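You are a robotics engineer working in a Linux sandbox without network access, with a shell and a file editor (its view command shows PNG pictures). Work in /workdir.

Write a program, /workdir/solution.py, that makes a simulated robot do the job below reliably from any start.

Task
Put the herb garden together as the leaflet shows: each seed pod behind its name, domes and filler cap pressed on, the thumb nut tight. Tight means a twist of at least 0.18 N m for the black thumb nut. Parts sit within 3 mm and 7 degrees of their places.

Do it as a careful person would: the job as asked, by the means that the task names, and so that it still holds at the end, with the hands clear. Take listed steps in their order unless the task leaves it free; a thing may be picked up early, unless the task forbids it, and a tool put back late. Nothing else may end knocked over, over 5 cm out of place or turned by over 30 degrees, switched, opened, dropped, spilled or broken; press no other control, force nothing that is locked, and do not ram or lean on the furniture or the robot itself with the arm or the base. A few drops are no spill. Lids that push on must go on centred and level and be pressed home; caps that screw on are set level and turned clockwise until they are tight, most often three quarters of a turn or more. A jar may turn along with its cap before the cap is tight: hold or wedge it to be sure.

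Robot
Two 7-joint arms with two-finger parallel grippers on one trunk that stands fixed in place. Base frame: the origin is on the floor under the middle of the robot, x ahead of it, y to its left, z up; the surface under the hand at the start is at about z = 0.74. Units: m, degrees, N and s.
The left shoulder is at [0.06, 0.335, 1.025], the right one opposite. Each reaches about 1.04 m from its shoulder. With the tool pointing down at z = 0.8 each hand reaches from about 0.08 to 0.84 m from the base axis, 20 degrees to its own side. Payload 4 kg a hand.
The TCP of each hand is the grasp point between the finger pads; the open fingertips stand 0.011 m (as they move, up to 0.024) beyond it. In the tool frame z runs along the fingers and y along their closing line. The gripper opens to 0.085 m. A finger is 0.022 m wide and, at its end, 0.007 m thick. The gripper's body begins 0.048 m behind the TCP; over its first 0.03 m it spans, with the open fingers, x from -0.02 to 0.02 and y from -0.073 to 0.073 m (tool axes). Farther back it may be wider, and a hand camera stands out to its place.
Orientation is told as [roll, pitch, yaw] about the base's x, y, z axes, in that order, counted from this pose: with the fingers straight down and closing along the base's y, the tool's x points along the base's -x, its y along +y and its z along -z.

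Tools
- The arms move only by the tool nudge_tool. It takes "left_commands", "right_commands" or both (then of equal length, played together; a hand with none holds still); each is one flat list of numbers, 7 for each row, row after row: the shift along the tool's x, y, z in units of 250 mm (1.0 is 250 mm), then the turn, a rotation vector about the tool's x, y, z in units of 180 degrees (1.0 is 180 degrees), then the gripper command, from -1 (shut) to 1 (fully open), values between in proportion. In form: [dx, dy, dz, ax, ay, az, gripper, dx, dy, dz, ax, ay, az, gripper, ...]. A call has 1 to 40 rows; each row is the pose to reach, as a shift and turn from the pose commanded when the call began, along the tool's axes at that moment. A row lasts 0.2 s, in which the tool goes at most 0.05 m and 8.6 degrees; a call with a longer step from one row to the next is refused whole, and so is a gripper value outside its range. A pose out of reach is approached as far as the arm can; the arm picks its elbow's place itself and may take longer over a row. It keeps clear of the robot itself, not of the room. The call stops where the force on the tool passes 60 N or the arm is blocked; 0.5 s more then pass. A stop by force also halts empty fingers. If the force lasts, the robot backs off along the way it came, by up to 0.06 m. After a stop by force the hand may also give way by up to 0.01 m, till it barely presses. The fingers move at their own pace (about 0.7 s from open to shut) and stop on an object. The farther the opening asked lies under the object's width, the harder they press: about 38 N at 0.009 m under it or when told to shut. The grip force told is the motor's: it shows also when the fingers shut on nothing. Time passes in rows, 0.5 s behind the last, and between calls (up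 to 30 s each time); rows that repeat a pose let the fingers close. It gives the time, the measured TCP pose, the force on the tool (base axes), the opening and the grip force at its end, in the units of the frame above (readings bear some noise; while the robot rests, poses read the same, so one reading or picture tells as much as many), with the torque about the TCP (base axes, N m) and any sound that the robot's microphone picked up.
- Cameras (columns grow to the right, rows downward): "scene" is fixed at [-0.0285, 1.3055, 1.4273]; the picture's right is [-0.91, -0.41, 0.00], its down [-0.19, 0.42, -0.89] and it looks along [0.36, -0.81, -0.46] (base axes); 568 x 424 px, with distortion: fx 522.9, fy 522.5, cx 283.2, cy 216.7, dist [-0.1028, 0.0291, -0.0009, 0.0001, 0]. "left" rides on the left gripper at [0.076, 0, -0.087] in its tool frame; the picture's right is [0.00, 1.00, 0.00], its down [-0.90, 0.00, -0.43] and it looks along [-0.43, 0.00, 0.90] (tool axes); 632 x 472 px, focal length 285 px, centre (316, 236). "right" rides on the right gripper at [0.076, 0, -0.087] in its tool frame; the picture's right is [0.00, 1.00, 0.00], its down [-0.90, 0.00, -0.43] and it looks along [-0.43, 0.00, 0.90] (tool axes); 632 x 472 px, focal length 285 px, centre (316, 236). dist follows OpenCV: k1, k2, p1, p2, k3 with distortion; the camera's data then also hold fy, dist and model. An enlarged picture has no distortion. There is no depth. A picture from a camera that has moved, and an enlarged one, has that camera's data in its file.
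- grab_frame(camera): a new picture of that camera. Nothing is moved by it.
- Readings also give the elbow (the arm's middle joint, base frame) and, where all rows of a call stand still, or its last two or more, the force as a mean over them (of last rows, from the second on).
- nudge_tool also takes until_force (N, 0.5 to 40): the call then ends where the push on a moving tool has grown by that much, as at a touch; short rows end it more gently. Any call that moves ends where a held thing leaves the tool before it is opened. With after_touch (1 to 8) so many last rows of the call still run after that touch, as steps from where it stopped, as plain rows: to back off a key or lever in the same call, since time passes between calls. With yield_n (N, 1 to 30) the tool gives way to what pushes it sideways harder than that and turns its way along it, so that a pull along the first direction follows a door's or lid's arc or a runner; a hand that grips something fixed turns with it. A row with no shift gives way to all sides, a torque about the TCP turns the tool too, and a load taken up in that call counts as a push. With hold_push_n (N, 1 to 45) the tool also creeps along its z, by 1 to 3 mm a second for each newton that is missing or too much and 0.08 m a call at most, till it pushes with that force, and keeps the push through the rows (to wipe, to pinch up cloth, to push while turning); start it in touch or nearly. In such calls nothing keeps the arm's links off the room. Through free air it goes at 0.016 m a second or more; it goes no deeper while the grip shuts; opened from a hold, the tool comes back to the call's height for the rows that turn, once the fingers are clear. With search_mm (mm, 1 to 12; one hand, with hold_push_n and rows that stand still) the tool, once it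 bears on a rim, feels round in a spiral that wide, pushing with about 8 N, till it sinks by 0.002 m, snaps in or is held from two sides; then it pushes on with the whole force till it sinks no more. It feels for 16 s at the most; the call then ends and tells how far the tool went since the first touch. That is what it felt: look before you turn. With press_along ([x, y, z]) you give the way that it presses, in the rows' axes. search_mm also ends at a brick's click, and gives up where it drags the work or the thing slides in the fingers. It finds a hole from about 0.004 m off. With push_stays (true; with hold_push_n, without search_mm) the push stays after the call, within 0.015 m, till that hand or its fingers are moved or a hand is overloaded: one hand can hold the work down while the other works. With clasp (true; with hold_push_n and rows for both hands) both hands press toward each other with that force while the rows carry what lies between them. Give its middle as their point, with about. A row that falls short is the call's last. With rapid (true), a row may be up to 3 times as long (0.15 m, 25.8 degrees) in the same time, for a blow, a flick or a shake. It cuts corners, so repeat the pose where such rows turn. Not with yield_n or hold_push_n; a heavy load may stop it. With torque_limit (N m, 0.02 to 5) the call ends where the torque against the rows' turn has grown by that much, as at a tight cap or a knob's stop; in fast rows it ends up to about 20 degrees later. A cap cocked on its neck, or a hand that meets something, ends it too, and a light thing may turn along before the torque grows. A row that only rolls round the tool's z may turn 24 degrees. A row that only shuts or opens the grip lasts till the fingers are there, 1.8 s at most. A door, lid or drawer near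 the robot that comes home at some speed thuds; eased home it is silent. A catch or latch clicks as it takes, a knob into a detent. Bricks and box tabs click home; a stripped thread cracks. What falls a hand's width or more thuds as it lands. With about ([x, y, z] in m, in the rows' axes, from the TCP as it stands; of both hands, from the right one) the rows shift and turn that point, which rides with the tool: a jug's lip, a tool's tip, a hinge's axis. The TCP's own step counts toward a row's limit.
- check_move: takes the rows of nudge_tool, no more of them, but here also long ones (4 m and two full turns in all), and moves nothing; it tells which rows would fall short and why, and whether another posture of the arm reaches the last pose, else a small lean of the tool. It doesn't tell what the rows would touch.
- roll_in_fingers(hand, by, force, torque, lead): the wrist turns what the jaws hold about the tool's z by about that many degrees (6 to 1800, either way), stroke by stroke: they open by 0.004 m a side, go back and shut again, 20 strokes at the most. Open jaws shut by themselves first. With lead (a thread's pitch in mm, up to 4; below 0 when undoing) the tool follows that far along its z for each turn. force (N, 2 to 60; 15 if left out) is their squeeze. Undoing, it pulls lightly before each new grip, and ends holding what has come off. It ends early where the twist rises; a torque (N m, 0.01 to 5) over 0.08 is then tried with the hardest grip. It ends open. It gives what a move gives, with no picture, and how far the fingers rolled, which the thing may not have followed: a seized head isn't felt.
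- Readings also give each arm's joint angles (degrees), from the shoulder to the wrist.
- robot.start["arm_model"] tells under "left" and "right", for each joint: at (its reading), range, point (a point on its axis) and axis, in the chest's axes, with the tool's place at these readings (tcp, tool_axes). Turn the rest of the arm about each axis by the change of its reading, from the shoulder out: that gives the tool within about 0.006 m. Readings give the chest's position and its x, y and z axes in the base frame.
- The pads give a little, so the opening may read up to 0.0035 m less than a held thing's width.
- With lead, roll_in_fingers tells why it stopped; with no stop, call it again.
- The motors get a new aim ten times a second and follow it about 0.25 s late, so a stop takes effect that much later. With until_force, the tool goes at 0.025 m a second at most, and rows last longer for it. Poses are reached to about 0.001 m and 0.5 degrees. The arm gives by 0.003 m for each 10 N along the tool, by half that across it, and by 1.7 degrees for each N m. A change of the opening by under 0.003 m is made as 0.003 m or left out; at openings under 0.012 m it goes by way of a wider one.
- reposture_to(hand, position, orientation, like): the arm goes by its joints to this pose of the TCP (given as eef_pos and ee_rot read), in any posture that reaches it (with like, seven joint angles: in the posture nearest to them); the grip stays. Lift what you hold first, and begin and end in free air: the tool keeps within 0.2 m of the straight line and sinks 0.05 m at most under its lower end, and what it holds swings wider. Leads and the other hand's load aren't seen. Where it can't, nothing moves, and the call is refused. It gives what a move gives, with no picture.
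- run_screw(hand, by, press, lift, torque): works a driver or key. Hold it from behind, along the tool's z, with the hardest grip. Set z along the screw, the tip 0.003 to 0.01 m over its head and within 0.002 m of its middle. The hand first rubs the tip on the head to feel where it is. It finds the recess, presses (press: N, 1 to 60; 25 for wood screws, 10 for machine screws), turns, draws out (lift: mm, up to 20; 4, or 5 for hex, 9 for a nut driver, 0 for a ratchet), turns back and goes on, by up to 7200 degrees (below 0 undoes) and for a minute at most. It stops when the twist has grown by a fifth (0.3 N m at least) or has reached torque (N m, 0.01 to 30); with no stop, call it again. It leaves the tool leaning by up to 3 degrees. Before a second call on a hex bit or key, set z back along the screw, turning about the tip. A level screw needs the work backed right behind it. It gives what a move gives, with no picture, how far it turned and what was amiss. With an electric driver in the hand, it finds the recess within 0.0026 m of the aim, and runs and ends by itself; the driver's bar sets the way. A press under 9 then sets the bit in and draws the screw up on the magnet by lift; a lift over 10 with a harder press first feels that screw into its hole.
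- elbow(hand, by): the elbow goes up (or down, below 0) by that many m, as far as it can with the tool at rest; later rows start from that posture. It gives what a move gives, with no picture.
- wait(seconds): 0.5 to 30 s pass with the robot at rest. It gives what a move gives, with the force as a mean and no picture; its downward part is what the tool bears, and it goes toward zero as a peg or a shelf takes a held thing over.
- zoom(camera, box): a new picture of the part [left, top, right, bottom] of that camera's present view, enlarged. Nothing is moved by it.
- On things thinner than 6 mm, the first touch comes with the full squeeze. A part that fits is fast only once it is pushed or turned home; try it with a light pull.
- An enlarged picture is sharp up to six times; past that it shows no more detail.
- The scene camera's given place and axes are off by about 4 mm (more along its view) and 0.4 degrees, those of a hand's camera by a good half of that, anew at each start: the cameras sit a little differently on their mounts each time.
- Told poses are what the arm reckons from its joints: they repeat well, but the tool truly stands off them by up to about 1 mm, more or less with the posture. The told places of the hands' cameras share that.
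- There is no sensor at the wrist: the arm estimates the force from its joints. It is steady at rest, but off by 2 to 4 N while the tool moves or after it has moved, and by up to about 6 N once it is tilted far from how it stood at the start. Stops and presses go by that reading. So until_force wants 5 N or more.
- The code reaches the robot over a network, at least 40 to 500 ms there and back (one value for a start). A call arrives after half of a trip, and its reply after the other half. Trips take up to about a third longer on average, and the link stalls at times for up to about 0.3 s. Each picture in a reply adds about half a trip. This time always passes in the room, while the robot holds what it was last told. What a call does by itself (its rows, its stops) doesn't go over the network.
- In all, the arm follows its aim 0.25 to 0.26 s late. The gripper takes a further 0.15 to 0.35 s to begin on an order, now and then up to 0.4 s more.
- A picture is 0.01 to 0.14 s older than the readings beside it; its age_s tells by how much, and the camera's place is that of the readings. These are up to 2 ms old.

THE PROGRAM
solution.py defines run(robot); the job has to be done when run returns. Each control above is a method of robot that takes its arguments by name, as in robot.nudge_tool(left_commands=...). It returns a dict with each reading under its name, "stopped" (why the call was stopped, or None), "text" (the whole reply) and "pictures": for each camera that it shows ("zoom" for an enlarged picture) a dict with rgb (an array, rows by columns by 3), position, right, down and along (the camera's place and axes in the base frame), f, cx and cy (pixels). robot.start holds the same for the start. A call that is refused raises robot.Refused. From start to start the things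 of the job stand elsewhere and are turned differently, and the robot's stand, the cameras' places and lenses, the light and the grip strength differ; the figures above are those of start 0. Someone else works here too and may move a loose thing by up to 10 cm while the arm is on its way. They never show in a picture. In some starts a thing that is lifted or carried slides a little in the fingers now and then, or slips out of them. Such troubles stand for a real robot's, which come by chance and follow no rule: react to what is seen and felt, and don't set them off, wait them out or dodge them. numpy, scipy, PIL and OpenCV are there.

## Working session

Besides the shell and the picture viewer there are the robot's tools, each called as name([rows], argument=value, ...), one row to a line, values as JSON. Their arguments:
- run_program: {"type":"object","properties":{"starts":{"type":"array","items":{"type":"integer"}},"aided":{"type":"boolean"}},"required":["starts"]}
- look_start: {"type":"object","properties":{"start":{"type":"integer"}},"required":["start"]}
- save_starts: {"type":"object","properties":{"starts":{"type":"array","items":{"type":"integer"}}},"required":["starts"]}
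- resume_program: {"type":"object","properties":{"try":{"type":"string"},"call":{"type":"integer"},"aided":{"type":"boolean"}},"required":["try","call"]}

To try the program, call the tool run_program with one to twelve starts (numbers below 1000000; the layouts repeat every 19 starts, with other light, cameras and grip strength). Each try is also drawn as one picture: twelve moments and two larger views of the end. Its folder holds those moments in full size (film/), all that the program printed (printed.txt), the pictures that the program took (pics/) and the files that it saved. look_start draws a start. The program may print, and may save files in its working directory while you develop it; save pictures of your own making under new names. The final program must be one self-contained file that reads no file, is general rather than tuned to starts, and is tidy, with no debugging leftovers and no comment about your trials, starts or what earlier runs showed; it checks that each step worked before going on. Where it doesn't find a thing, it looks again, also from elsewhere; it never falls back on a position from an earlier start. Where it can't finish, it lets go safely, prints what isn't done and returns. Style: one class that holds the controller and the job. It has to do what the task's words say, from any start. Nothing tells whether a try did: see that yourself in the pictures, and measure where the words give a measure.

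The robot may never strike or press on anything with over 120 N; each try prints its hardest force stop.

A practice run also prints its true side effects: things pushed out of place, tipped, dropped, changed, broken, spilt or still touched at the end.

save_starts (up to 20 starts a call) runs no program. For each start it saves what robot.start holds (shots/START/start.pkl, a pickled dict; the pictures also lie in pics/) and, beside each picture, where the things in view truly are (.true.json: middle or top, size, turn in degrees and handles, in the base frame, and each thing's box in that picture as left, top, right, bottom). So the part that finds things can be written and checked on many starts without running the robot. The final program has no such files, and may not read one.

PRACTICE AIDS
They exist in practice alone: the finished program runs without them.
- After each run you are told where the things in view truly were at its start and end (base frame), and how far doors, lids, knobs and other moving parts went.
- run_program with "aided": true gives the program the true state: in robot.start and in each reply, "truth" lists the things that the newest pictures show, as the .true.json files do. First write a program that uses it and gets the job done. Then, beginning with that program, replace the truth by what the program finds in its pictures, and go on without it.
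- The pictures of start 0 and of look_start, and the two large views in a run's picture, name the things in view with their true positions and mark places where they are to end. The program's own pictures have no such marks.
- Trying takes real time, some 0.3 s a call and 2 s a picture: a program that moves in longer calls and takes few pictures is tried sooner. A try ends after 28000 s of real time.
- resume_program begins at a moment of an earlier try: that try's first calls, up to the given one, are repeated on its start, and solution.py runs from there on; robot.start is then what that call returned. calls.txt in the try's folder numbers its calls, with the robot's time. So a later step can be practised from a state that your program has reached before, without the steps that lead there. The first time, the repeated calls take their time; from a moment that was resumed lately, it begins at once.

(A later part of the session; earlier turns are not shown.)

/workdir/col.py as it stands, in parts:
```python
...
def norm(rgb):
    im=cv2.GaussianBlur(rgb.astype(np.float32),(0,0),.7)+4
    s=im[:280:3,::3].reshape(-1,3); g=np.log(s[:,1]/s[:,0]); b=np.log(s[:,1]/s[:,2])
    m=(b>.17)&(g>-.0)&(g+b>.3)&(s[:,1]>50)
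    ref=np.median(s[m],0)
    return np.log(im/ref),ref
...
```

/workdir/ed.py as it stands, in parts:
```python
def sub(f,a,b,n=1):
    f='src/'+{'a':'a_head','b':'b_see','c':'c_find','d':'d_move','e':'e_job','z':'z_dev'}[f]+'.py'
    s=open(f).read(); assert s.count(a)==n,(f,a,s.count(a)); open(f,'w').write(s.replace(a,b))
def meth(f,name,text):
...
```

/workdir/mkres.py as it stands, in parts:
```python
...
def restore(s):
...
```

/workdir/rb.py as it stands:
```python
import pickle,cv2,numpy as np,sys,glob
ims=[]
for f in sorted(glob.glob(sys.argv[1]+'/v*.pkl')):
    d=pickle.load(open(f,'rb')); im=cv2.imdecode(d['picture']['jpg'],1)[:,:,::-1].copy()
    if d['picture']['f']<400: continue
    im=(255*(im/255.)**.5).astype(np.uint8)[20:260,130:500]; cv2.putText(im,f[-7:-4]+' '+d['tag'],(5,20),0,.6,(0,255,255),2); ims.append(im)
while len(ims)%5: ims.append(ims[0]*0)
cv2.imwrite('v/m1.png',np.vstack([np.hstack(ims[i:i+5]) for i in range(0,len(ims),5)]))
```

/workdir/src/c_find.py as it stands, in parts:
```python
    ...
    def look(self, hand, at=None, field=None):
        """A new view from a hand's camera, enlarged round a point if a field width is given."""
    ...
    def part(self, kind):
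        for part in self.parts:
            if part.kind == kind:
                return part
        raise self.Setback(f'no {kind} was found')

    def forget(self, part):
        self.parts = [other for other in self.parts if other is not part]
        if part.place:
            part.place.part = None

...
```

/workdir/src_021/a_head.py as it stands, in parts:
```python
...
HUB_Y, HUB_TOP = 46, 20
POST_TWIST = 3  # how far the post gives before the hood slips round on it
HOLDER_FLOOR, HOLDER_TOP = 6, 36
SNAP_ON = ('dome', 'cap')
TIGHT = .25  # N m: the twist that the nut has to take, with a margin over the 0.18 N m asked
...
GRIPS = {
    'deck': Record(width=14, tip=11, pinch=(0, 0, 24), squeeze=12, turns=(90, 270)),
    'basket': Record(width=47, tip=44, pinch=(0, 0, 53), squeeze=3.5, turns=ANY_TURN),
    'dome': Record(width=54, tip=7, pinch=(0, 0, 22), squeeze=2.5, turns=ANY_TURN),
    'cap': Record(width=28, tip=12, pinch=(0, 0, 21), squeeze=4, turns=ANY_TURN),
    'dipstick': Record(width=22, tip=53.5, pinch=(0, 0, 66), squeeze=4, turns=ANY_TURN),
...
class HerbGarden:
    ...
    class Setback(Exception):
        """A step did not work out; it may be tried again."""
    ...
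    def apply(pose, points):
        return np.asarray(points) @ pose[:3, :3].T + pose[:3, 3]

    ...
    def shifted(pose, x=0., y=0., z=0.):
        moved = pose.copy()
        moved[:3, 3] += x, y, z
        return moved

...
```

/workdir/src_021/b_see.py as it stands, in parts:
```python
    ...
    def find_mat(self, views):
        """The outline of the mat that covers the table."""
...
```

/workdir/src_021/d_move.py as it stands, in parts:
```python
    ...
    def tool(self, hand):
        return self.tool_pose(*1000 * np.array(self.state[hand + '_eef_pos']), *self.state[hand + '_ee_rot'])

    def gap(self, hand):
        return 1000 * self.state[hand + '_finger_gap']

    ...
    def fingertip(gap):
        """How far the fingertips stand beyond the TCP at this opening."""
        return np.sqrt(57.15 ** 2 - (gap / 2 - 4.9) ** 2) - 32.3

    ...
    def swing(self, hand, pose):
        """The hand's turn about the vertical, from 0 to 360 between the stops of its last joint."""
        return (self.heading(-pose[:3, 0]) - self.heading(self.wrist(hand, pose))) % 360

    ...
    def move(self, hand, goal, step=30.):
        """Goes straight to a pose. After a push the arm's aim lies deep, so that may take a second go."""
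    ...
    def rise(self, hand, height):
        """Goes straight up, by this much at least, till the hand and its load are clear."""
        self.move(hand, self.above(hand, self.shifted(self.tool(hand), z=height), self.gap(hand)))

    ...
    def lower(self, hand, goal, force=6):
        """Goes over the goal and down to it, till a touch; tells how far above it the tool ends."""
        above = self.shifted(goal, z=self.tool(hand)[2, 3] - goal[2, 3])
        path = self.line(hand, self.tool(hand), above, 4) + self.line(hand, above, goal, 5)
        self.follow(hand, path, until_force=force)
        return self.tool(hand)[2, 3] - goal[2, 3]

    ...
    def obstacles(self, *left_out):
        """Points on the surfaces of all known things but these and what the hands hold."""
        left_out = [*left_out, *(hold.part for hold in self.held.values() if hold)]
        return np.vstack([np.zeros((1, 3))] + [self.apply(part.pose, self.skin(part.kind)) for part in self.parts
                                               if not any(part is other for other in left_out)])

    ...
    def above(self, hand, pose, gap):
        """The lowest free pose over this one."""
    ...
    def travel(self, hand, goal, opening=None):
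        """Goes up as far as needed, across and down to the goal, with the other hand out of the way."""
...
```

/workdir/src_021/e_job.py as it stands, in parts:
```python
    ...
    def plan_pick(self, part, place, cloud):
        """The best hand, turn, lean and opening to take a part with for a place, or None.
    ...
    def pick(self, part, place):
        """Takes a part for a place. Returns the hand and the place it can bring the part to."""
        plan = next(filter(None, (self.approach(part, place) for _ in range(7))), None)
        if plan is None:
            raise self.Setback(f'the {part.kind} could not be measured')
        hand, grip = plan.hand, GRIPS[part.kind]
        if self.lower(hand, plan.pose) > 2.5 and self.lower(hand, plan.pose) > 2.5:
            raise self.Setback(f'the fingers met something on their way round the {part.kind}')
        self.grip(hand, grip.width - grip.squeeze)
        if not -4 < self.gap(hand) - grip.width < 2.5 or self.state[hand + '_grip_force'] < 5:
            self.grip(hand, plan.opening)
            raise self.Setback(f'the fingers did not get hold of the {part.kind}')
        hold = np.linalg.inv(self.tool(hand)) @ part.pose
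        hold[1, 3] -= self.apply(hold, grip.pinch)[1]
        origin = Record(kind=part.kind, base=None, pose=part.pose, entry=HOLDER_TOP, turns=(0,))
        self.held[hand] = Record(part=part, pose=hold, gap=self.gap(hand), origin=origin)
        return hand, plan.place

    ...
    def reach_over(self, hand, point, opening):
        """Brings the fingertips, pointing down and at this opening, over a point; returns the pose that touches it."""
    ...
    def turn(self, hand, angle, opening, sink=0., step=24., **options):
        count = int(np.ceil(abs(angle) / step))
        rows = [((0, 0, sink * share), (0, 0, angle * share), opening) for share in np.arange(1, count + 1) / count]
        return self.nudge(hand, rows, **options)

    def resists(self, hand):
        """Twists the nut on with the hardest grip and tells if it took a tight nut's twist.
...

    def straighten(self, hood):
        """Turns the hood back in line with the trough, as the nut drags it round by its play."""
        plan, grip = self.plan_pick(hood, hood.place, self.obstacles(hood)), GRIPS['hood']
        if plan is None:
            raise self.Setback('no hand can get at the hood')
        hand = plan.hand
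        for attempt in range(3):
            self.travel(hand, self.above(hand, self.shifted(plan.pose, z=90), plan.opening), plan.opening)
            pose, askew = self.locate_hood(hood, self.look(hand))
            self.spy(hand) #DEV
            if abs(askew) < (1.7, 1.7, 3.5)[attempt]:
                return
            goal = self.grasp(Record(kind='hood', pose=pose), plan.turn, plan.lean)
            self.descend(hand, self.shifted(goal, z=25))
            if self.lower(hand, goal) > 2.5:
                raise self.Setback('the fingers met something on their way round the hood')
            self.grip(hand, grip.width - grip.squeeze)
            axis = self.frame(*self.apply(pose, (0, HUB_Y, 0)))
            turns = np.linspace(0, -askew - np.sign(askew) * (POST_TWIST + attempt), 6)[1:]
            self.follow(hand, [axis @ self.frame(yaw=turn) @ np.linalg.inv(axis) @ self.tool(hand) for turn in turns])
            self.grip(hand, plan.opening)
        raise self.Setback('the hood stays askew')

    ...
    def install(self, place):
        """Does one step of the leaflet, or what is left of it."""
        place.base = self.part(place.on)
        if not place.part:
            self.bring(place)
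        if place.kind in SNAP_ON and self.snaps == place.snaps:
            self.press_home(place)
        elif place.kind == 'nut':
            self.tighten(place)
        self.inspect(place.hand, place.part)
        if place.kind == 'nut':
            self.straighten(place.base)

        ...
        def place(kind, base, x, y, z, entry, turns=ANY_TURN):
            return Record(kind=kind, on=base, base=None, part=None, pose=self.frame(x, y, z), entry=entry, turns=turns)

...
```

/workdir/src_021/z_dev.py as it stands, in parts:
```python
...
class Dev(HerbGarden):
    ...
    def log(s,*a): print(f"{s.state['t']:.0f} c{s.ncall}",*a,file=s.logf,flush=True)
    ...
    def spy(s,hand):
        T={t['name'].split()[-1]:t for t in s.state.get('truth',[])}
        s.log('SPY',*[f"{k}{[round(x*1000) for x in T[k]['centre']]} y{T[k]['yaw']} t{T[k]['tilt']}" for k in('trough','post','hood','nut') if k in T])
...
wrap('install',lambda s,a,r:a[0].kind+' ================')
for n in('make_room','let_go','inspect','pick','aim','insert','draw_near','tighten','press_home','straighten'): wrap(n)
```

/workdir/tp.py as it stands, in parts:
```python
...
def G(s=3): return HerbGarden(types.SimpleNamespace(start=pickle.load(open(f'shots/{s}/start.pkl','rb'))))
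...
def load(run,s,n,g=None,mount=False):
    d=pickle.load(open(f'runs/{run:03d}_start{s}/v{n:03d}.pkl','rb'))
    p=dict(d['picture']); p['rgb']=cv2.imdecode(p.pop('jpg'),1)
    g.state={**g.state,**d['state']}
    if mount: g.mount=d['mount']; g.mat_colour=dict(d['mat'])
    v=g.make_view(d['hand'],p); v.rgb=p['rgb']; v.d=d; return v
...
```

View /workdir/v/m1.png

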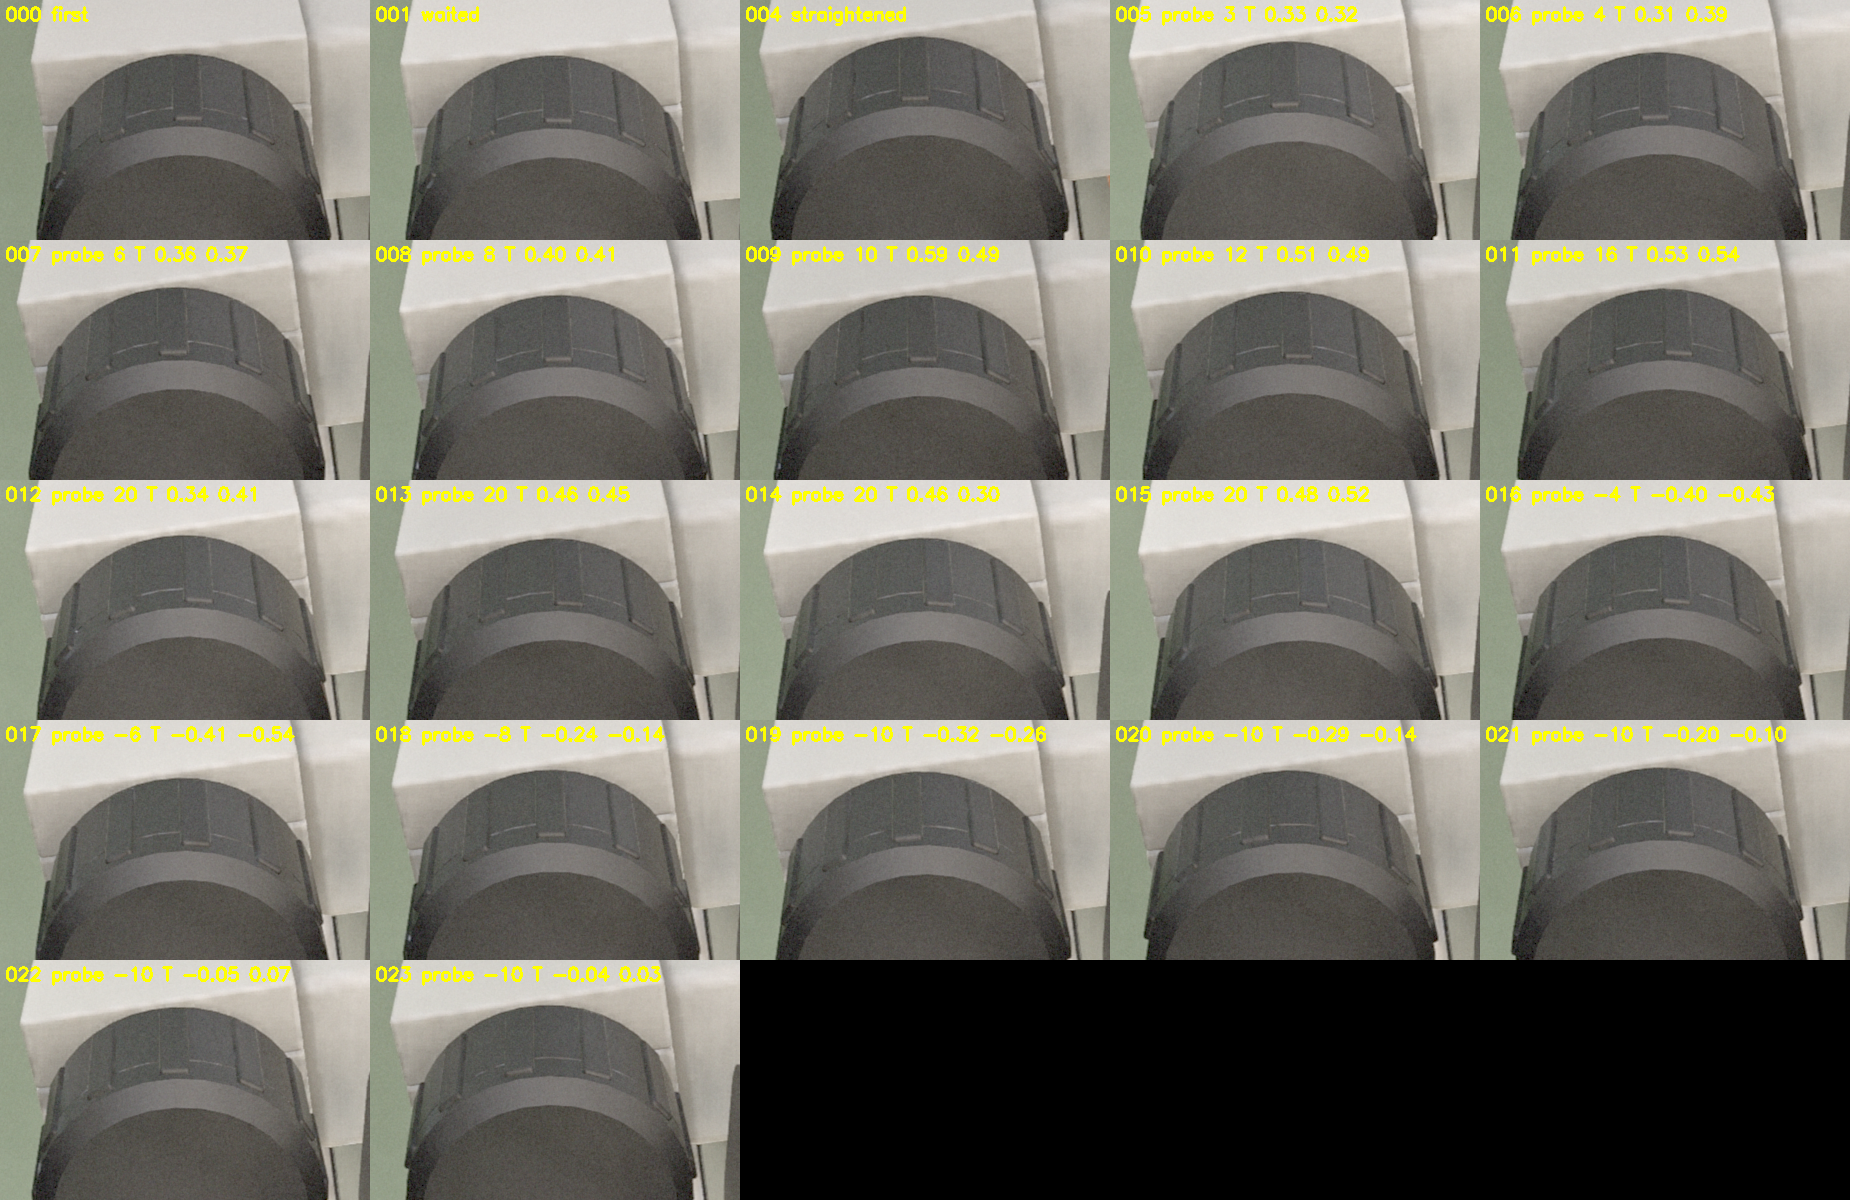

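```bash
cd /workdir; cat ed.py; cat > p4.py <<'E'
from ed import *
meth('e','tighten','''    def straddle(self, hand, nut):
        """Brings the open fingers round the nut on its stud."""
        touch = self.reach_over(hand, self.apply(nut.pose, (0, 0, 24)), GRIPS['nut'].width + 12)
        if self.lower(hand, self.shifted(touch, z=-18)) > 5:
            raise self.Setback('the fingers met something on their way round the nut')

    def tighten(self, place):
        """Runs the nut down the stud, with a grip so light that it slips when the nut seats, then tightens it."""
        hand, width = place.hand, GRIPS['nut'].width
        light, wide = width - 4, width + 12
        grip_point = self.apply(place.part.pose, (0, 0, 3.5))
        if np.linalg.norm((self.tool(hand)[:3, 3] - grip_point)[:2]) > 25:
            self.straddle(hand, place.part)
        resisted = 0
        for stroke in range(16):
            self.grip(hand, wide)
            sink = min(self.tool(hand)[2, 3] - grip_point[2] - self.fingertip(width), 2)
            self.turn(hand, self.swing(hand, self.tool(hand)) - 330, wide, sink)
            self.grip(hand, light)
            if abs(self.gap(hand) - width) > 2:
                self.forget(place.part)
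                raise self.Setback('the nut came off the stud')
            self.turn(hand, 260, light)
            resisted = resisted + 1 if stroke > 4 and self.resists(hand) else 0
            if resisted == 2:
                return
        raise self.Setback('the nut did not get tight')

    def retighten(self, place):
        self.straddle(place.hand, place.part)
        for _ in range(4):
            self.turn(place.hand, -20, self.opening[place.hand])
            if self.resists(place.hand):
                return
        raise self.Setback('the nut did not get tight')
''')
sub('e','''    def straighten(self, hood):
        """Turns the hood back in line with the trough, as the nut drags it round by its play."""
        plan, grip = self.plan_pick(hood, hood.place, self.obstacles(hood)), GRIPS['hood']
''','''    def straighten(self, hood, nut):
        """Turns the hood back in line with the trough, as the nut drags it round by its play.

        That in turn eases the nut a little, so it gets another twist.
        """
        plan, grip = self.plan_pick(hood, hood.place, self.obstacles(hood)), GRIPS['hood']
''')
sub('e','''            self.grip(hand, plan.opening)
        raise self.Setback('the hood stays askew')''','''            self.grip(hand, plan.opening)
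            self.retighten(nut.place)
        raise self.Setback('the hood stays askew')''')
sub('e','self.straighten(place.base)','self.straighten(place.base, place.part)')
sub('e','-askew - np.sign(askew) * (POST_TWIST + attempt), 6)','NUT_DRAG - askew - np.sign(askew) * (POST_TWIST + attempt), 6)')
sub('a','''POST_TWIST = 3  # how far the post gives before the hood slips round on it
''','''POST_TWIST = 3  # how far the post gives before the hood slips round on it
NUT_DRAG = 1  # how far a last twist of the nut takes the hood along
''')
sub('z',"'press_home','straighten')","'press_home','straighten','retighten')")
E
python p4.py; grep -n "def straddle" -B3 -A45 src/e_job.py | head -90; timeout 200 python dry.py 0 4 | tail -4
```

```text
def sub(f,a,b,n=1):
    f='src/'+{'a':'a_head','b':'b_see','c':'c_find','d':'d_move','e':'e_job','z':'z_dev'}[f]+'.py'
    s=open(f).read(); assert s.count(a)==n,(f,a,s.count(a)); open(f,'w').write(s.replace(a,b))
def meth(f,name,text):
    import re
    f='src/'+{'a':'a_head','b':'b_see','c':'c_find','d':'d_move','e':'e_job','z':'z_dev'}[f]+'.py'
    s=open(f).read(); i=s.index(f'    def {name}(')
    m=re.compile(r'\n(?=    def |    @|    # ---|\ndef |\Z)').search(s,i)
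    j=m.end()
    if s[:i].endswith('    @staticmethod\n'): i-=len('    @staticmethod\n')
    open(f,'w').write(s[:i]+(text.strip('\n')+'\n\n' if text.strip() else '')+s[j:])
343-        self.grip(hand, width + 12)
344-        return torque - self.state[hand + '_wrist_torque'][2] > TIGHT
345-
346:    def straddle(self, hand, nut):
347-        """Brings the open fingers round the nut on its stud."""
348-        touch = self.reach_over(hand, self.apply(nut.pose, (0, 0, 24)), GRIPS['nut'].width + 12)
349-        if self.lower(hand, self.shifted(touch, z=-18)) > 5:
350-            raise self.Setback('the fingers met something on their way round the nut')
351-
352-    def tighten(self, place):
353-        """Runs the nut down the stud, with a grip so light that it slips when the nut seats, then tightens it."""
354-        hand, width = place.hand, GRIPS['nut'].width
355-        light, wide = width - 4, width + 12
356-        grip_point = self.apply(place.part.pose, (0, 0, 3.5))
357-        if np.linalg.norm((self.tool(hand)[:3, 3] - grip_point)[:2]) > 25:
358-            self.straddle(hand, place.part)
359-        resisted = 0
360-        for stroke in range(16):
361-            self.grip(hand, wide)
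362-            sink = min(self.tool(hand)[2, 3] - grip_point[2] - self.fingertip(width), 2)
363-            self.turn(hand, self.swing(hand, self.tool(hand)) - 330, wide, sink)
364-            self.grip(hand, light)
365-            if abs(self.gap(hand) - width) > 2:
366-                self.forget(place.part)
367-                raise self.Setback('the nut came off the stud')
368-            self.turn(hand, 260, light)
369-            resisted = resisted + 1 if stroke > 4 and self.resists(hand) else 0
370-            if resisted == 2:
371-                return
372-        raise self.Setback('the nut did not get tight')
373-
374-    def retighten(self, place):
375-        self.straddle(place.hand, place.part)
376-        for _ in range(4):
377-            self.turn(place.hand, -20, self.opening[place.hand])
378-            if self.resists(place.hand):
379-                return
380-        raise self.Setback('the nut did not get tight')
381-
382-    def straighten(self, hood, nut):
383-        """Turns the hood back in line with the trough, as the nut drags it round by its play.
384-
385-        That in turn eases the nut a little, so it gets another twist.
386-        """
387-        plan, grip = self.plan_pick(hood, hood.place, self.obstacles(hood)), GRIPS['hood']
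388-        if plan is None:
389-            raise self.Setback('no hand can get at the hood')
390-        hand = plan.hand
391-        for attempt in range(3):Traceback (most recent call last):
  File "/workdir/dry.py", line 30, in <module>
    for s in sys.argv[1:]: dry(int(s))
                           ~~~^^^^^^^^
  File "/workdir/dry.py", line 27, in dry
    try: g.run()
         ~~~~~^^
  File "<string>", line 1528, in run
  File "<string>", line 1516, in persist
  File "<string>", line 1528, in <lambda>
  File "<string>", line 1442, in install
TypeError: dry.<locals>.<lambda>() takes 1 positional argument but 2 were given
```

```bash
cd /workdir; grep -n "straighten" dry.py | cut -c1-250; sed -i 's/g.straighten=lambda \([a-z]*\):/g.straighten=lambda *\1:/' dry.py; timeout 200 python dry.py 0 | tail -2
cat > src/x_tw.py <<'E'
def shot(g,h,tag):
    g.tag=tag; g.look(h,g.apply(g.steps[-1].part.pose,(0,0,10)),50); g.spy(h)
def probe(g,h,steps):
    for d in steps:
        g.grip(h,18); t0=g.state[h+'_wrist_torque'][2]; g.turn(h,d,18,step=4); t=g.state[h+'_wrist_torque'][2]
        g.grip(h,42); t1=g.state[h+'_wrist_torque'][2]; g.turn(h,-d,42); shot(g,h,f'probe {d} T {t-t1:.2f} {t-t0:.2f}')
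def run(robot):
    g=Dev(robot)
    try:
        restore(g); h=g.working; home=g.tool(h)
        shot(g,h,'first')
        g.rise(h,45); g.straighten(g.part('hood'),g.part('nut'))
        g.travel(h,g.above(h,g.shifted(home,z=45),42),42); g.move(h,g.shifted(home,z=20)); g.lower(h,home); shot(g,h,'straightened')
        probe(g,h,(4,6,8,10,20))
    except Exception:
        g.log(traceback.format_exc()); print(traceback.format_exc()[-300:])
E
python mkres.py 21 59 357; sh mk.sh z_dev.py x_state.py x_tw.py
```

```text
17:    g.call=call; g.look=lambda *a:None; g.locate=g.locate_top=g.locate_trough=g.is_seated=lambda *a,**k:True; g.straighten=lambda h:out.append(str(pp(h,h.place,g.obstacles(h)).lean)); g.complete=g.locate_held=lambda *a:None
89 left
Traceback (most recent call last):
  File "/workdir/dry.py", line 30, in <module>
    for s in sys.argv[1:]: dry(int(s))
                           ~~~^^^^^^^^
  File "/workdir/dry.py", line 27, in dry
    try: g.run()
         ~~~~~^^
  File "<string>", line 1528, in run
  File "<string>", line 1516, in persist
  File "<string>", line 1528, in <lambda>
  File "<string>", line 1442, in install
  File "/workdir/dry.py", line 17, in <lambda>
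    g.call=call; g.look=lambda *a:None; g.locate=g.locate_top=g.locate_trough=g.is_seated=lambda *a,**k:True; g.straighten=lambda *h:out.append(str(pp(h,h.place,g.obstacles(h)).lean)); g.complete=g.locate_held=lambda *a:None
                                                                                                                                                         ^^^^^^^
AttributeError: 'tuple' object has no attribute 'place'
```

resume_program(try="021_start59", call=357, aided=true)

```text
start 59: the program ran to its end; ended at 857 s after 65 calls; force stops 0; side effects: none; picture: runs/024_start59/film.png
truly, at the start (base frame, m): herb trough middle [0.714, -0.075, 0.776], turned 167.0 degrees; grey planter deck middle [0.452, -0.009, 0.755], turned -91.0 degrees; net basket middle [0.617, -0.264, 0.768], turned -113.0 degrees; green basil pod middle [0.607, -0.388, 0.767], turned 23.0 degrees; net basket middle [0.721, -0.277, 0.768], turned -160.0 degrees; purple chive pod middle [0.413, -0.375, 0.767], turned -106.0 degrees; net basket middle [0.797, -0.312, 0.768], turned -11.0 degrees; yellow dill pod middle [0.747, -0.374, 0.767], turned -81.0 degrees; net basket middle [0.401, -0.289, 0.768], turned -74.0 degrees; red thyme pod middle [0.529, -0.28, 0.767], turned 136.0 degrees; orange dipstick middle [0.714, 0.093, 0.775], turned -123.0 degrees; lamp post middle [0.67, 0.195, 0.836], turned -90.0 degrees; white lamp hood middle [0.566, 0.359, 0.75], turned -156.0 degrees; clear dome middle [0.41, -0.464, 0.758], turned -56.0 degrees; clear dome middle [0.503, -0.474, 0.758], turned -123.0 degrees; clear dome middle [0.535, -0.368, 0.758], turned -72.0 degrees
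truly, at the end (base frame, m): herb trough middle [0.528, -0.029, 0.776], turned 167.0 degrees; grey planter deck middle [0.533, -0.011, 0.819], turned 167.0 degrees; net basket middle [0.584, -0.015, 0.798], turned -79.0 degrees; green basil pod middle [0.648, -0.028, 0.813], turned 66.0 degrees; net basket middle [0.486, 0.008, 0.798], turned -127.0 degrees; purple chive pod middle [0.585, -0.015, 0.813], turned -59.0 degrees; net basket middle [0.422, 0.024, 0.798], turned -9.0 degrees; yellow dill pod middle [0.487, 0.007, 0.813], turned -49.0 degrees; net basket middle [0.647, -0.029, 0.798], turned -45.0 degrees; red thyme pod middle [0.422, 0.023, 0.813], turned 169.0 degrees; orange dipstick middle [0.606, -0.065, 0.795], turned -106.0 degrees; lamp post middle [0.514, -0.086, 0.861], turned -103.0 degrees; white lamp hood middle [0.525, -0.04, 0.929], turned 167.0 degrees; clear dome middle [0.647, -0.029, 0.837], turned -11.0 degrees; clear dome middle [0.584, -0.015, 0.837], turned -76.0 degrees; clear dome middle [0.486, 0.008, 0.837], turned -26.0 degrees
```

```bash
cd /workdir; sed -i 's/g.straighten=lambda \*h:/g.straighten=lambda h,n:/' dry.py; sed -E 's/trough\[[^]]*\] //; s/F \[[^]]*\]//' runs/024_start59/log.txt | cut -c1-150 | head -90; python rb.py runs/024_start59
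```

```text
764 c3 view 0 left first
764 c3 SPY y167.0 t0 post[514, -86, 861] y-103.0 t1 hood[526, -40, 929] y163.0 t1
767 c4   . l 2  [514.2, -83.6, 1013.3] [-0.4, -0.6, 7.3]  Tz -0.23 g 42.3 0.0 q7 112.1  
770 c5   . l 10  [524.9, -42.9, 1036.1] [0.0, 0.2, 76.6]  Tz -0.03 g 39.2 0.1 q7 49.9  
770 c6 view 1 left straighten
770 c6 locate_hood (-3.2, [0.87, 0.94]) (0s)
770 c6 SPY y167.0 t0 post[514, -86, 861] y-103.0 t1 hood[526, -40, 929] y163.0 t1
772 c7   . l 5  [525.0, -42.6, 970.1] [-0.7, 3.3, 73.1]  Tz 0.02 g 39.2 0.1 q7 50.4  
775 c8   . l 7 {'until_force': 6} [525.6, -42.5, 944.7] [-1.1, 2.9, 73.6]  Tz 0.14 g 39.2 0.1 q7 49.0  
776 c9   . l 1  [525.5, -42.7, 945.2] [-1.1, 3.0, 73.6]  Tz 0.13 g 24.1 34.6 q7 49.0  
778 c10   . l 5  [520.2, -42.2, 945.3] [-1.1, 2.7, 80.1]  Tz -0.21 g 24.1 34.7 q7 42.4  
780 c11   . l 1  [519.7, -41.2, 945.5] [-1.0, 2.8, 80.8]  Tz -0.01 g 40.3 0.1 q7 41.8  
782 c12   . l 5  [514.2, -84.0, 1006.3] [0.2, 0.4, 80.8]  Tz -0.11 g 40.3 0.0 q7 42.9  
783 c13   . l 1  [514.2, -83.7, 1006.2] [0.2, 0.4, 80.8]  Tz -0.13 g 43.0 0.0 q7 42.9  
784 c14   . l 2  [513.7, -84.7, 997.2] [0.0, -0.3, 80.8]  Tz 0.08 g 43.0 0.1 q7 42.3  
786 c15   . l 7 {'until_force': 6} [514.5, -83.7, 968.7] [-0.2, 0.1, 80.8]  Tz 0.02 g 43.0 0.0 q7 40.5  
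788 c16   . l 1  [514.5, -84.0, 968.8] [-0.1, 0.0, 100.7]  Tz 0.1 g 43.0 0.0 q7 26.0  
789 c17   . l 1  [514.3, -83.9, 969.1] [0.0, 0.1, 100.7]  Tz 0.05 g 29.7 34.4 q7 26.0  
791 c18   . l 5  [514.5, -84.4, 969.0] [-0.2, 0.0, 81.5]  Tz 0.41 g 29.7 34.4 q7 43.7  
792 c19   . l 1  [514.1, -83.4, 969.1] [-0.3, 0.0, 80.4]  Tz -0.05 g 42.0 0.1 q7 44.7  
792 c19 resists True (22s)
792 c19 retighten  (36s)
794 c20   . l 5  [523.4, -43.4, 1036.3] [-0.2, 0.4, 76.9]  Tz 0.06 g 39.2 0.1 q7 52.7  
794 c21 view 2 left straighten
794 c21 locate_hood (1.8, [0.89, 0.93]) (0s)
794 c21 SPY y167.0 t0 post[515, -87, 861] y-103.0 t1 hood[524, -40, 929] y168.0 t1
796 c22   . l 5  [523.2, -41.5, 970.2] [0.1, 3.1, 78.4]  Tz 0.03 g 39.2 0.0 q7 50.4  
799 c23   . l 7 {'until_force': 6} [523.5, -41.9, 945.2] [0.1, 3.1, 78.4]  Tz 0.11 g 39.2 0.1 q7 49.9  
800 c24   . l 1  [523.6, -41.9, 945.1] [0.1, 3.2, 78.4]  Tz 0.08 g 24.1 34.6 q7 49.9  
802 c25   . l 5  [526.3, -43.2, 944.9] [0.1, 3.2, 74.2]  Tz 0.51 g 24.1 35.1 q7 54.0  
804 c26   . l 1  [527.0, -42.4, 945.2] [0.1, 3.6, 73.5]  Tz -0.1 g 40.3 0.0 q7 55.0  
806 c27   . l 5  [513.3, -84.6, 1005.9] [0.1, -0.2, 73.5]  Tz 0.09 g 40.3 0.2 q7 52.8  
807 c28   . l 1  [513.2, -84.7, 1006.3] [0.0, -0.2, 73.5]  Tz 0.1 g 43.0 0.1 q7 52.8  
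809 c29   . l 2  [514.2, -84.0, 997.2] [0.0, -0.2, 73.5]  Tz 0.06 g 43.0 0.0 q7 52.6  
811 c30   . l 7 {'until_force': 6} [514.7, -83.9, 968.3] [-0.3, 0.2, 73.5]  Tz 0.16 g 43.0 0.0 q7 51.7  
812 c31   . l 1  [513.9, -84.3, 968.7] [-0.2, 0.2, 93.7]  Tz 0.09 g 43.0 0.1 q7 36.4  
814 c32   . l 1  [514.2, -83.8, 968.6] [-0.1, 0.3, 93.6]  Tz 0.13 g 29.7 34.7 q7 36.5  
815 c33   . l 5  [514.4, -84.9, 968.4] [-0.3, 0.4, 74.5]  Tz 0.64 g 29.7 35.0 q7 54.0  
817 c34   . l 1  [514.0, -84.0, 968.6] [0.0, 0.0, 73.5]  Tz -0.02 g 42.3 0.0 q7 55.0  
817 c34 resists True (22s)
817 c34 retighten  (40s)
818 c35   . l 5  [523.1, -42.9, 1036.5] [-0.6, 0.5, 76.7]  Tz 0.03 g 39.2 0.1 q7 56.3  
818 c36 view 3 left straighten
818 c36 locate_hood (0.1, [0.87, 0.91]) (0s)
818 c36 SPY y167.0 t0 post[514, -86, 861] y-103.0 t1 hood[525, -40, 929] y167.0 t1
818 c36 straighten  (157s)
822 c37   . l 10  [515.2, -83.9, 1012.0] [-0.2, -0.3, 7.4]  Tz 0.03 g 42.0 0.2 q7 118.3  
823 c38   . l 1  [514.5, -84.0, 988.2] [-0.6, -0.5, 7.4]  Tz -0.01 g 42.3 0.1 q7 117.2  
825 c39   . l 6 {'until_force': 6} [515.3, -83.0, 966.2] [-0.4, -0.9, 6.9]  Tz 0.08 g 42.0 0.0 q7 116.7  
825 c40 view 4 left straightened
825 c40 SPY y167.0 t0 post[514, -86, 861] y-103.0 t1 hood[525, -40, 929] y167.0 t1
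827 c41   . l 1  [514.9, -83.6, 967.1] [-0.1, -0.8, 6.9]  Tz 0.08 g 30.1 34.4 q7 116.8  
828 c42   . l 1  [514.9, -83.8, 967.1] [-0.3, -0.8, 3.6]  Tz 0.31 g 30.1 34.9 q7 119.9  
829 c43   . l 1  [515.0, -82.5, 966.4] [-0.3, -0.8, 3.1]  Tz 0.01 g 42.0 0.0 q7 120.3  
830 c44   . l 1  [514.9, -82.7, 966.5] [-0.3, -0.8, 6.8]  Tz 0.12 g 42.0 0.0 q7 116.9  
830 c45 view 5 left probe 4 T 0.30 0.23
830 c45 SPY y167.0 t0 post[514, -86, 861] y-103.0 t1 hood[524, -40, 929] y167.0 t1
832 c46   . l 1  [514.9, -83.2, 966.7] [-0.4, -0.8, 7.3]  Tz -0.04 g 30.1 34.9 q7 116.4  
834 c47   . l 2  [515.3, -83.6, 966.6] [-0.5, -0.9, 1.8]  Tz 0.26 g 29.7 34.7 q7 121.5  
835 c48   . l 1  [514.9, -82.8, 966.1] [-0.1, -0.8, 1.1]  Tz 0.0 g 41.6 0.0 q7 122.2  
836 c49   . l 1  [514.9, -82.8, 966.2] [-0.1, -0.8, 7.1]  Tz -0.05 g 41.6 0.1 q7 116.7  
836 c50 view 6 left probe 6 T 0.26 0.30
836 c50 SPY y167.0 t0 post[514, -86, 861] y-103.0 t2 hood[523, -39, 929] y167.0 t2
838 c51   . l 1  [514.9, -83.1, 966.4] [-0.2, -0.8, 7.0]  Tz -0.1 g 30.1 34.5 q7 116.7  
839 c52   . l 2  [516.3, -83.7, 966.7] [-0.4, -0.9, -0.4]  Tz 0.25 g 29.7 34.5 q7 123.7  
841 c53   . l 1  [515.1, -82.8, 966.5] [0.1, -0.8, -0.9]  Tz -0.07 g 42.3 0.0 q7 124.1  
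842 c54   . l 1  [515.1, -82.4, 967.0] [-0.4, -0.9, 7.1]  Tz 0.12 g 42.3 0.0 q7 116.7  
842 c55 view 7 left probe 8 T 0.32 0.35
842 c55 SPY y167.0 t0 post[513, -86, 861] y-103.0 t2 hood[523, -39, 929] y167.0 t2
844 c56   . l 1  [515.2, -83.1, 967.1] [-0.5, -0.9, 7.0]  Tz 0.07 g 30.1 34.4 q7 116.8  
845 c57   . l 3  [515.8, -83.8, 967.0] [-0.4, -1.0, -2.5]  Tz 0.42 g 29.7 34.4 q7 125.6  
847 c58   . l 1  [515.5, -82.8, 966.9] [0.1, -0.8, -3.0]  Tz 0.04 g 42.3 0.0 q7 126.2  
848 c59   . l 1  [515.1, -83.0, 966.6] [-0.3, -0.8, 7.2]  Tz 0.01 g 42.3 0.1 q7 116.6  
848 c60 view 8 left probe 10 T 0.38 0.35
848 c60 SPY y167.0 t0 post[513, -86, 861] y-103.0 t2 hood[523, -39, 929] y167.0 t2
851 c61   . l 1  [515.0, -83.3, 966.6] [-0.3, -0.8, 7.2]  Tz -0.02 g 30.1 35.1 q7 116.6  
852 c62   . l 5  [514.8, -84.7, 966.5] [-0.3, -0.8, -12.0]  Tz 0.41 g 29.7 33.4 q7 134.5  
854 c63   . l 1  [514.9, -84.9, 966.4] [-0.2, -0.7, -12.2]  Tz 0.11 g 42.0 0.1 q7 134.7  
856 c64   . l 1  [515.6, -82.2, 966.1] [-0.2, -0.6, 7.1]  Tz 0.03 g 42.0 0.0 q7 121.0  
856 c65 view 9 left probe 20 T 0.30 0.43
856 c65 SPY y167.0 t0 post[514, -86, 861] y-103.0 t1 hood[525, -40, 929] y167.0 t1
```

View /workdir/v/m1.png

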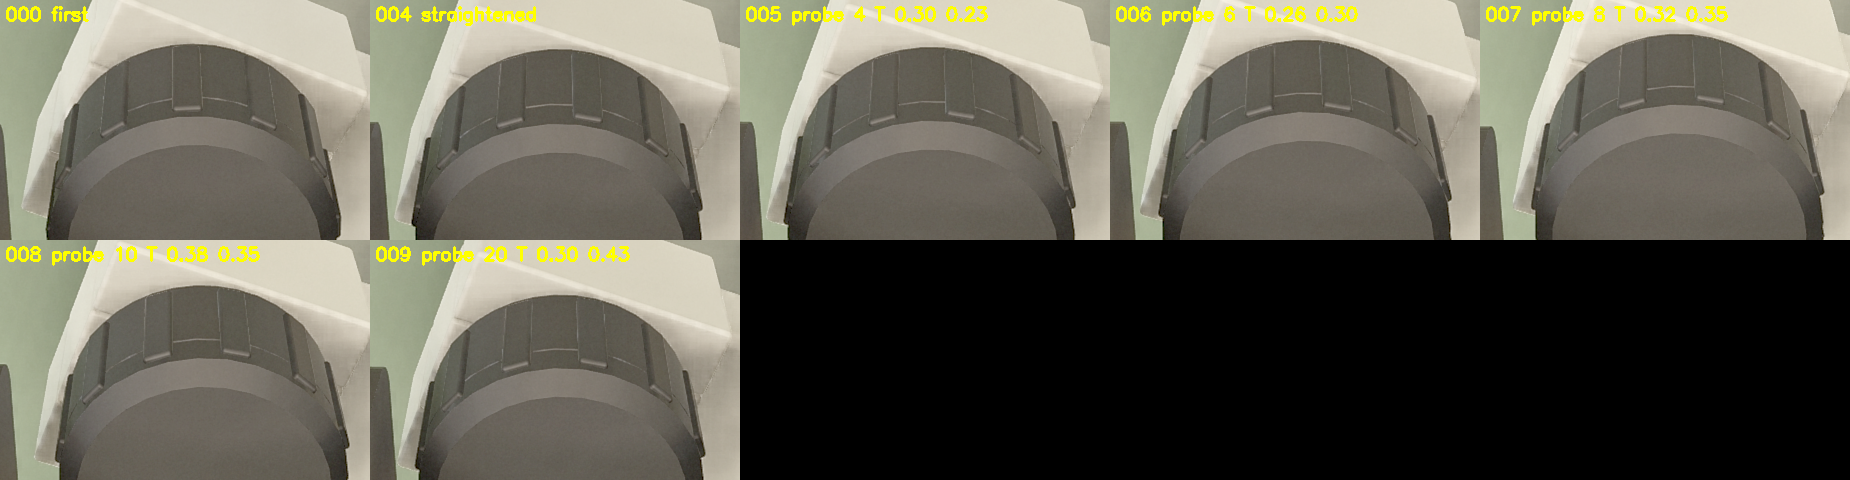

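```bash
cd /workdir; cat > clean.sh <<'E'
cd /workdir/src; cat a_head.py b_see.py c_find.py d_move.py e_job.py | grep -v '#DEV' | python -c "import sys;print(sys.stdin.read().rstrip())" > ${1:-../solution.py}
E
sh clean.sh /tmp/clean.py; wc /tmp/clean.py; awk 'length>120{print FILENAME":"FNR": "length}' /tmp/clean.py; python -m pyflakes /tmp/clean.py 2>&1 | head; python -m pycodestyle --max-line-length=120 /tmp/clean.py 2>&1 | head -20
python - <<'E'
import ast,re
s=open('/tmp/clean.py').read(); t=ast.parse(s)
C=[n for n in t.body if isinstance(n,ast.ClassDef)][0]
for f in C.body:
    if isinstance(f,ast.FunctionDef):
        if len(re.findall(r'\.'+f.name+r'\b',s))==0: print('unused',f.name)
        if f.end_lineno-f.lineno>38: print('long',f.name,f.end_lineno-f.lineno)
        names=[n for n in ast.walk(f) if isinstance(n,ast.Name)]
        st={n.id for n in names if isinstance(n.ctx,ast.Store)}; ld={n.id for n in names if isinstance(n.ctx,ast.Load)}
        u=(st|{a.arg for a in f.args.args})-ld-{'_'}
        if u: print('unused vars',f.name,u)
for n in t.body:
    if isinstance(n,ast.Assign):
        for x in ast.walk(n.targets[0]):
            if isinstance(x,ast.Name) and len(re.findall(r'\b'+x.id+r'\b',s))<2: print('unused const',x.id)
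E
```

```text
 1536  9752 84047 /tmp/clean.py
/tmp/clean.py:647: 121
/tmp/clean.py:680: 125
python3.13: No module named pyflakes
python3.13: No module named pycodestyle
unused __init__
long build_shapes 56
long make_view 43
long proposals 41
```

```bash
cd /workdir; sed -n '647p;680p' /tmp/clean.py; cat dry.py; cat > t46.py <<'E'
from tp import *
import re
for s in range(57,69):
    g=G(s%19); V=[load(21,s,n,g,True) for n in range(10)]; mat=g.find_mat(V)
    n=[int(x) for x in re.findall(r'view (\d+)',open(f'runs/021_start{s}/log.txt').read())][-1]
    P={k:p for k,p,_ in load(21,s,n,g,True).d['parts']}
    c=g.apply(P['trough'],g.shapes['trough'][0].corners)[:,:2]
    print(s,mat.min(0),mat.max(0),round(min(cv2.pointPolygonTest(mat,tuple(map(float,x)),True) for x in c)))
E
python t46.py
```

```text
        found = result.match > .5 and result.shown > .2 and result.match + self.likeness(shape, result.pose, view) > 1.05
        view = self.without(view, [part for part in self.parts if part.place and part.kind != 'deck'] + self.load(view.hand))
from tp import *
import sys,traceback
class Fake:
    class Refused(Exception): pass
def dry(s):
    g=G(s%19); g.robot=Fake(); g.mount,g.parts,g.mat=pickle.load(open(f'v/survey{s}.pkl','rb')); g.state=dict(g.state); [setattr(p,"upset",False) for p in g.parts]; g.relocate=lambda p,v:setattr(p,"upset",False)
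    st=dict(t=0,calls=0,width=None); out=[]
    def call(control,**kw):
        h='left' if 'left_commands' in kw else 'right'; rows=np.reshape(kw[h+'_commands'],(-1,7))
        d=np.diff(np.vstack([np.zeros(7),rows]),axis=0); assert len(rows)<=40 and np.linalg.norm(d[:,:3],axis=1).max()<=.2 and abs(rows[:,6]).max()<=1
        r=rows[-1]; M=np.eye(4); M[:3,3]=r[:3]*250; M[:3,:3]=Rotation.from_rotvec(r[3:6]*np.pi).as_matrix(); T=g.tool(h)@M
        g.state[h+'_eef_pos']=T[:3,3]/1000; g.state[h+'_ee_rot']=Rotation.from_matrix((T@DOWN)[:3,:3]).as_euler('xyz',degrees=True)
        gap=(r[6]+1)/2*85; g.state[h+'_finger_gap']=max(gap,st['width'] or 0)/1000; g.state[h+'_grip_force']=20; g.state[h+'_wrist_torque']=[0,0,.5*(gap<25)]; g.snaps+=kw.get('hold_push_n')==45
        g.state[h+'_joint angles']=[0]*6+[(g.swing(h,T)-180)*(-1 if h=='left' else 1)]
        st['t']+=len(rows)*.2+.7; st['calls']+=1
        return dict(stopped=None)
    g.call=call; g.look=lambda *a:None; g.locate=g.locate_top=g.locate_trough=g.is_seated=lambda *a,**k:True; g.straighten=lambda h,n:out.append(str(pp(h,h.place,g.obstacles(h)).lean)); g.complete=g.locate_held=lambda *a:None
    g.survey=lambda:None; g.read_labels=lambda v:list(HERBS)
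    pp=g.plan_pick
    def plan_pick(part,place,*a):
        r=pp(part,place,*a); st['width']=GRIPS[part.kind].width
        out.append(f"{part.kind[:4]}:{r.hand[0]}{r.lean or ''}{'' if place.base else '~'}({r.cost:.0f})" if r else part.kind+':none'); return r
    g.plan_pick=plan_pick
    def rec(): raise SystemExit
    g.recover=rec
    t=time.time(); p0=g.part('trough').pose
    try: g.run()
    except SystemExit: pass
    print(s,f"{time.time()-t:.0f}s sim{st['t']:.0f} calls{st['calls']} drag{(g.part('trough').pose-p0)[:2,3]}",*out,flush=True)
for s in sys.argv[1:]: dry(int(s))
57 [ 250. -500.] [970. 680.] 164
58 [ 340. -500.] [1010.  690.] 147
59 [ 340. -650.] [1010.  540.] 19
60 [ 300. -550.] [1010.  640.] 178
61 [ 400. -500.] [1010.  690.] 49
62 [ 290. -700.] [1010.  490.] 128
63 [ 390. -700.] [1010.  490.] 98
64 [ 340. -600.] [1010.  590.] 42
65 [ 290. -650.] [1010.  540.] 149
66 [ 200. -650.] [910. 540.] 214
67 [ 340. -500.] [1010.  680.] 41
68 [ 240. -700.] [960. 490.] 165
```

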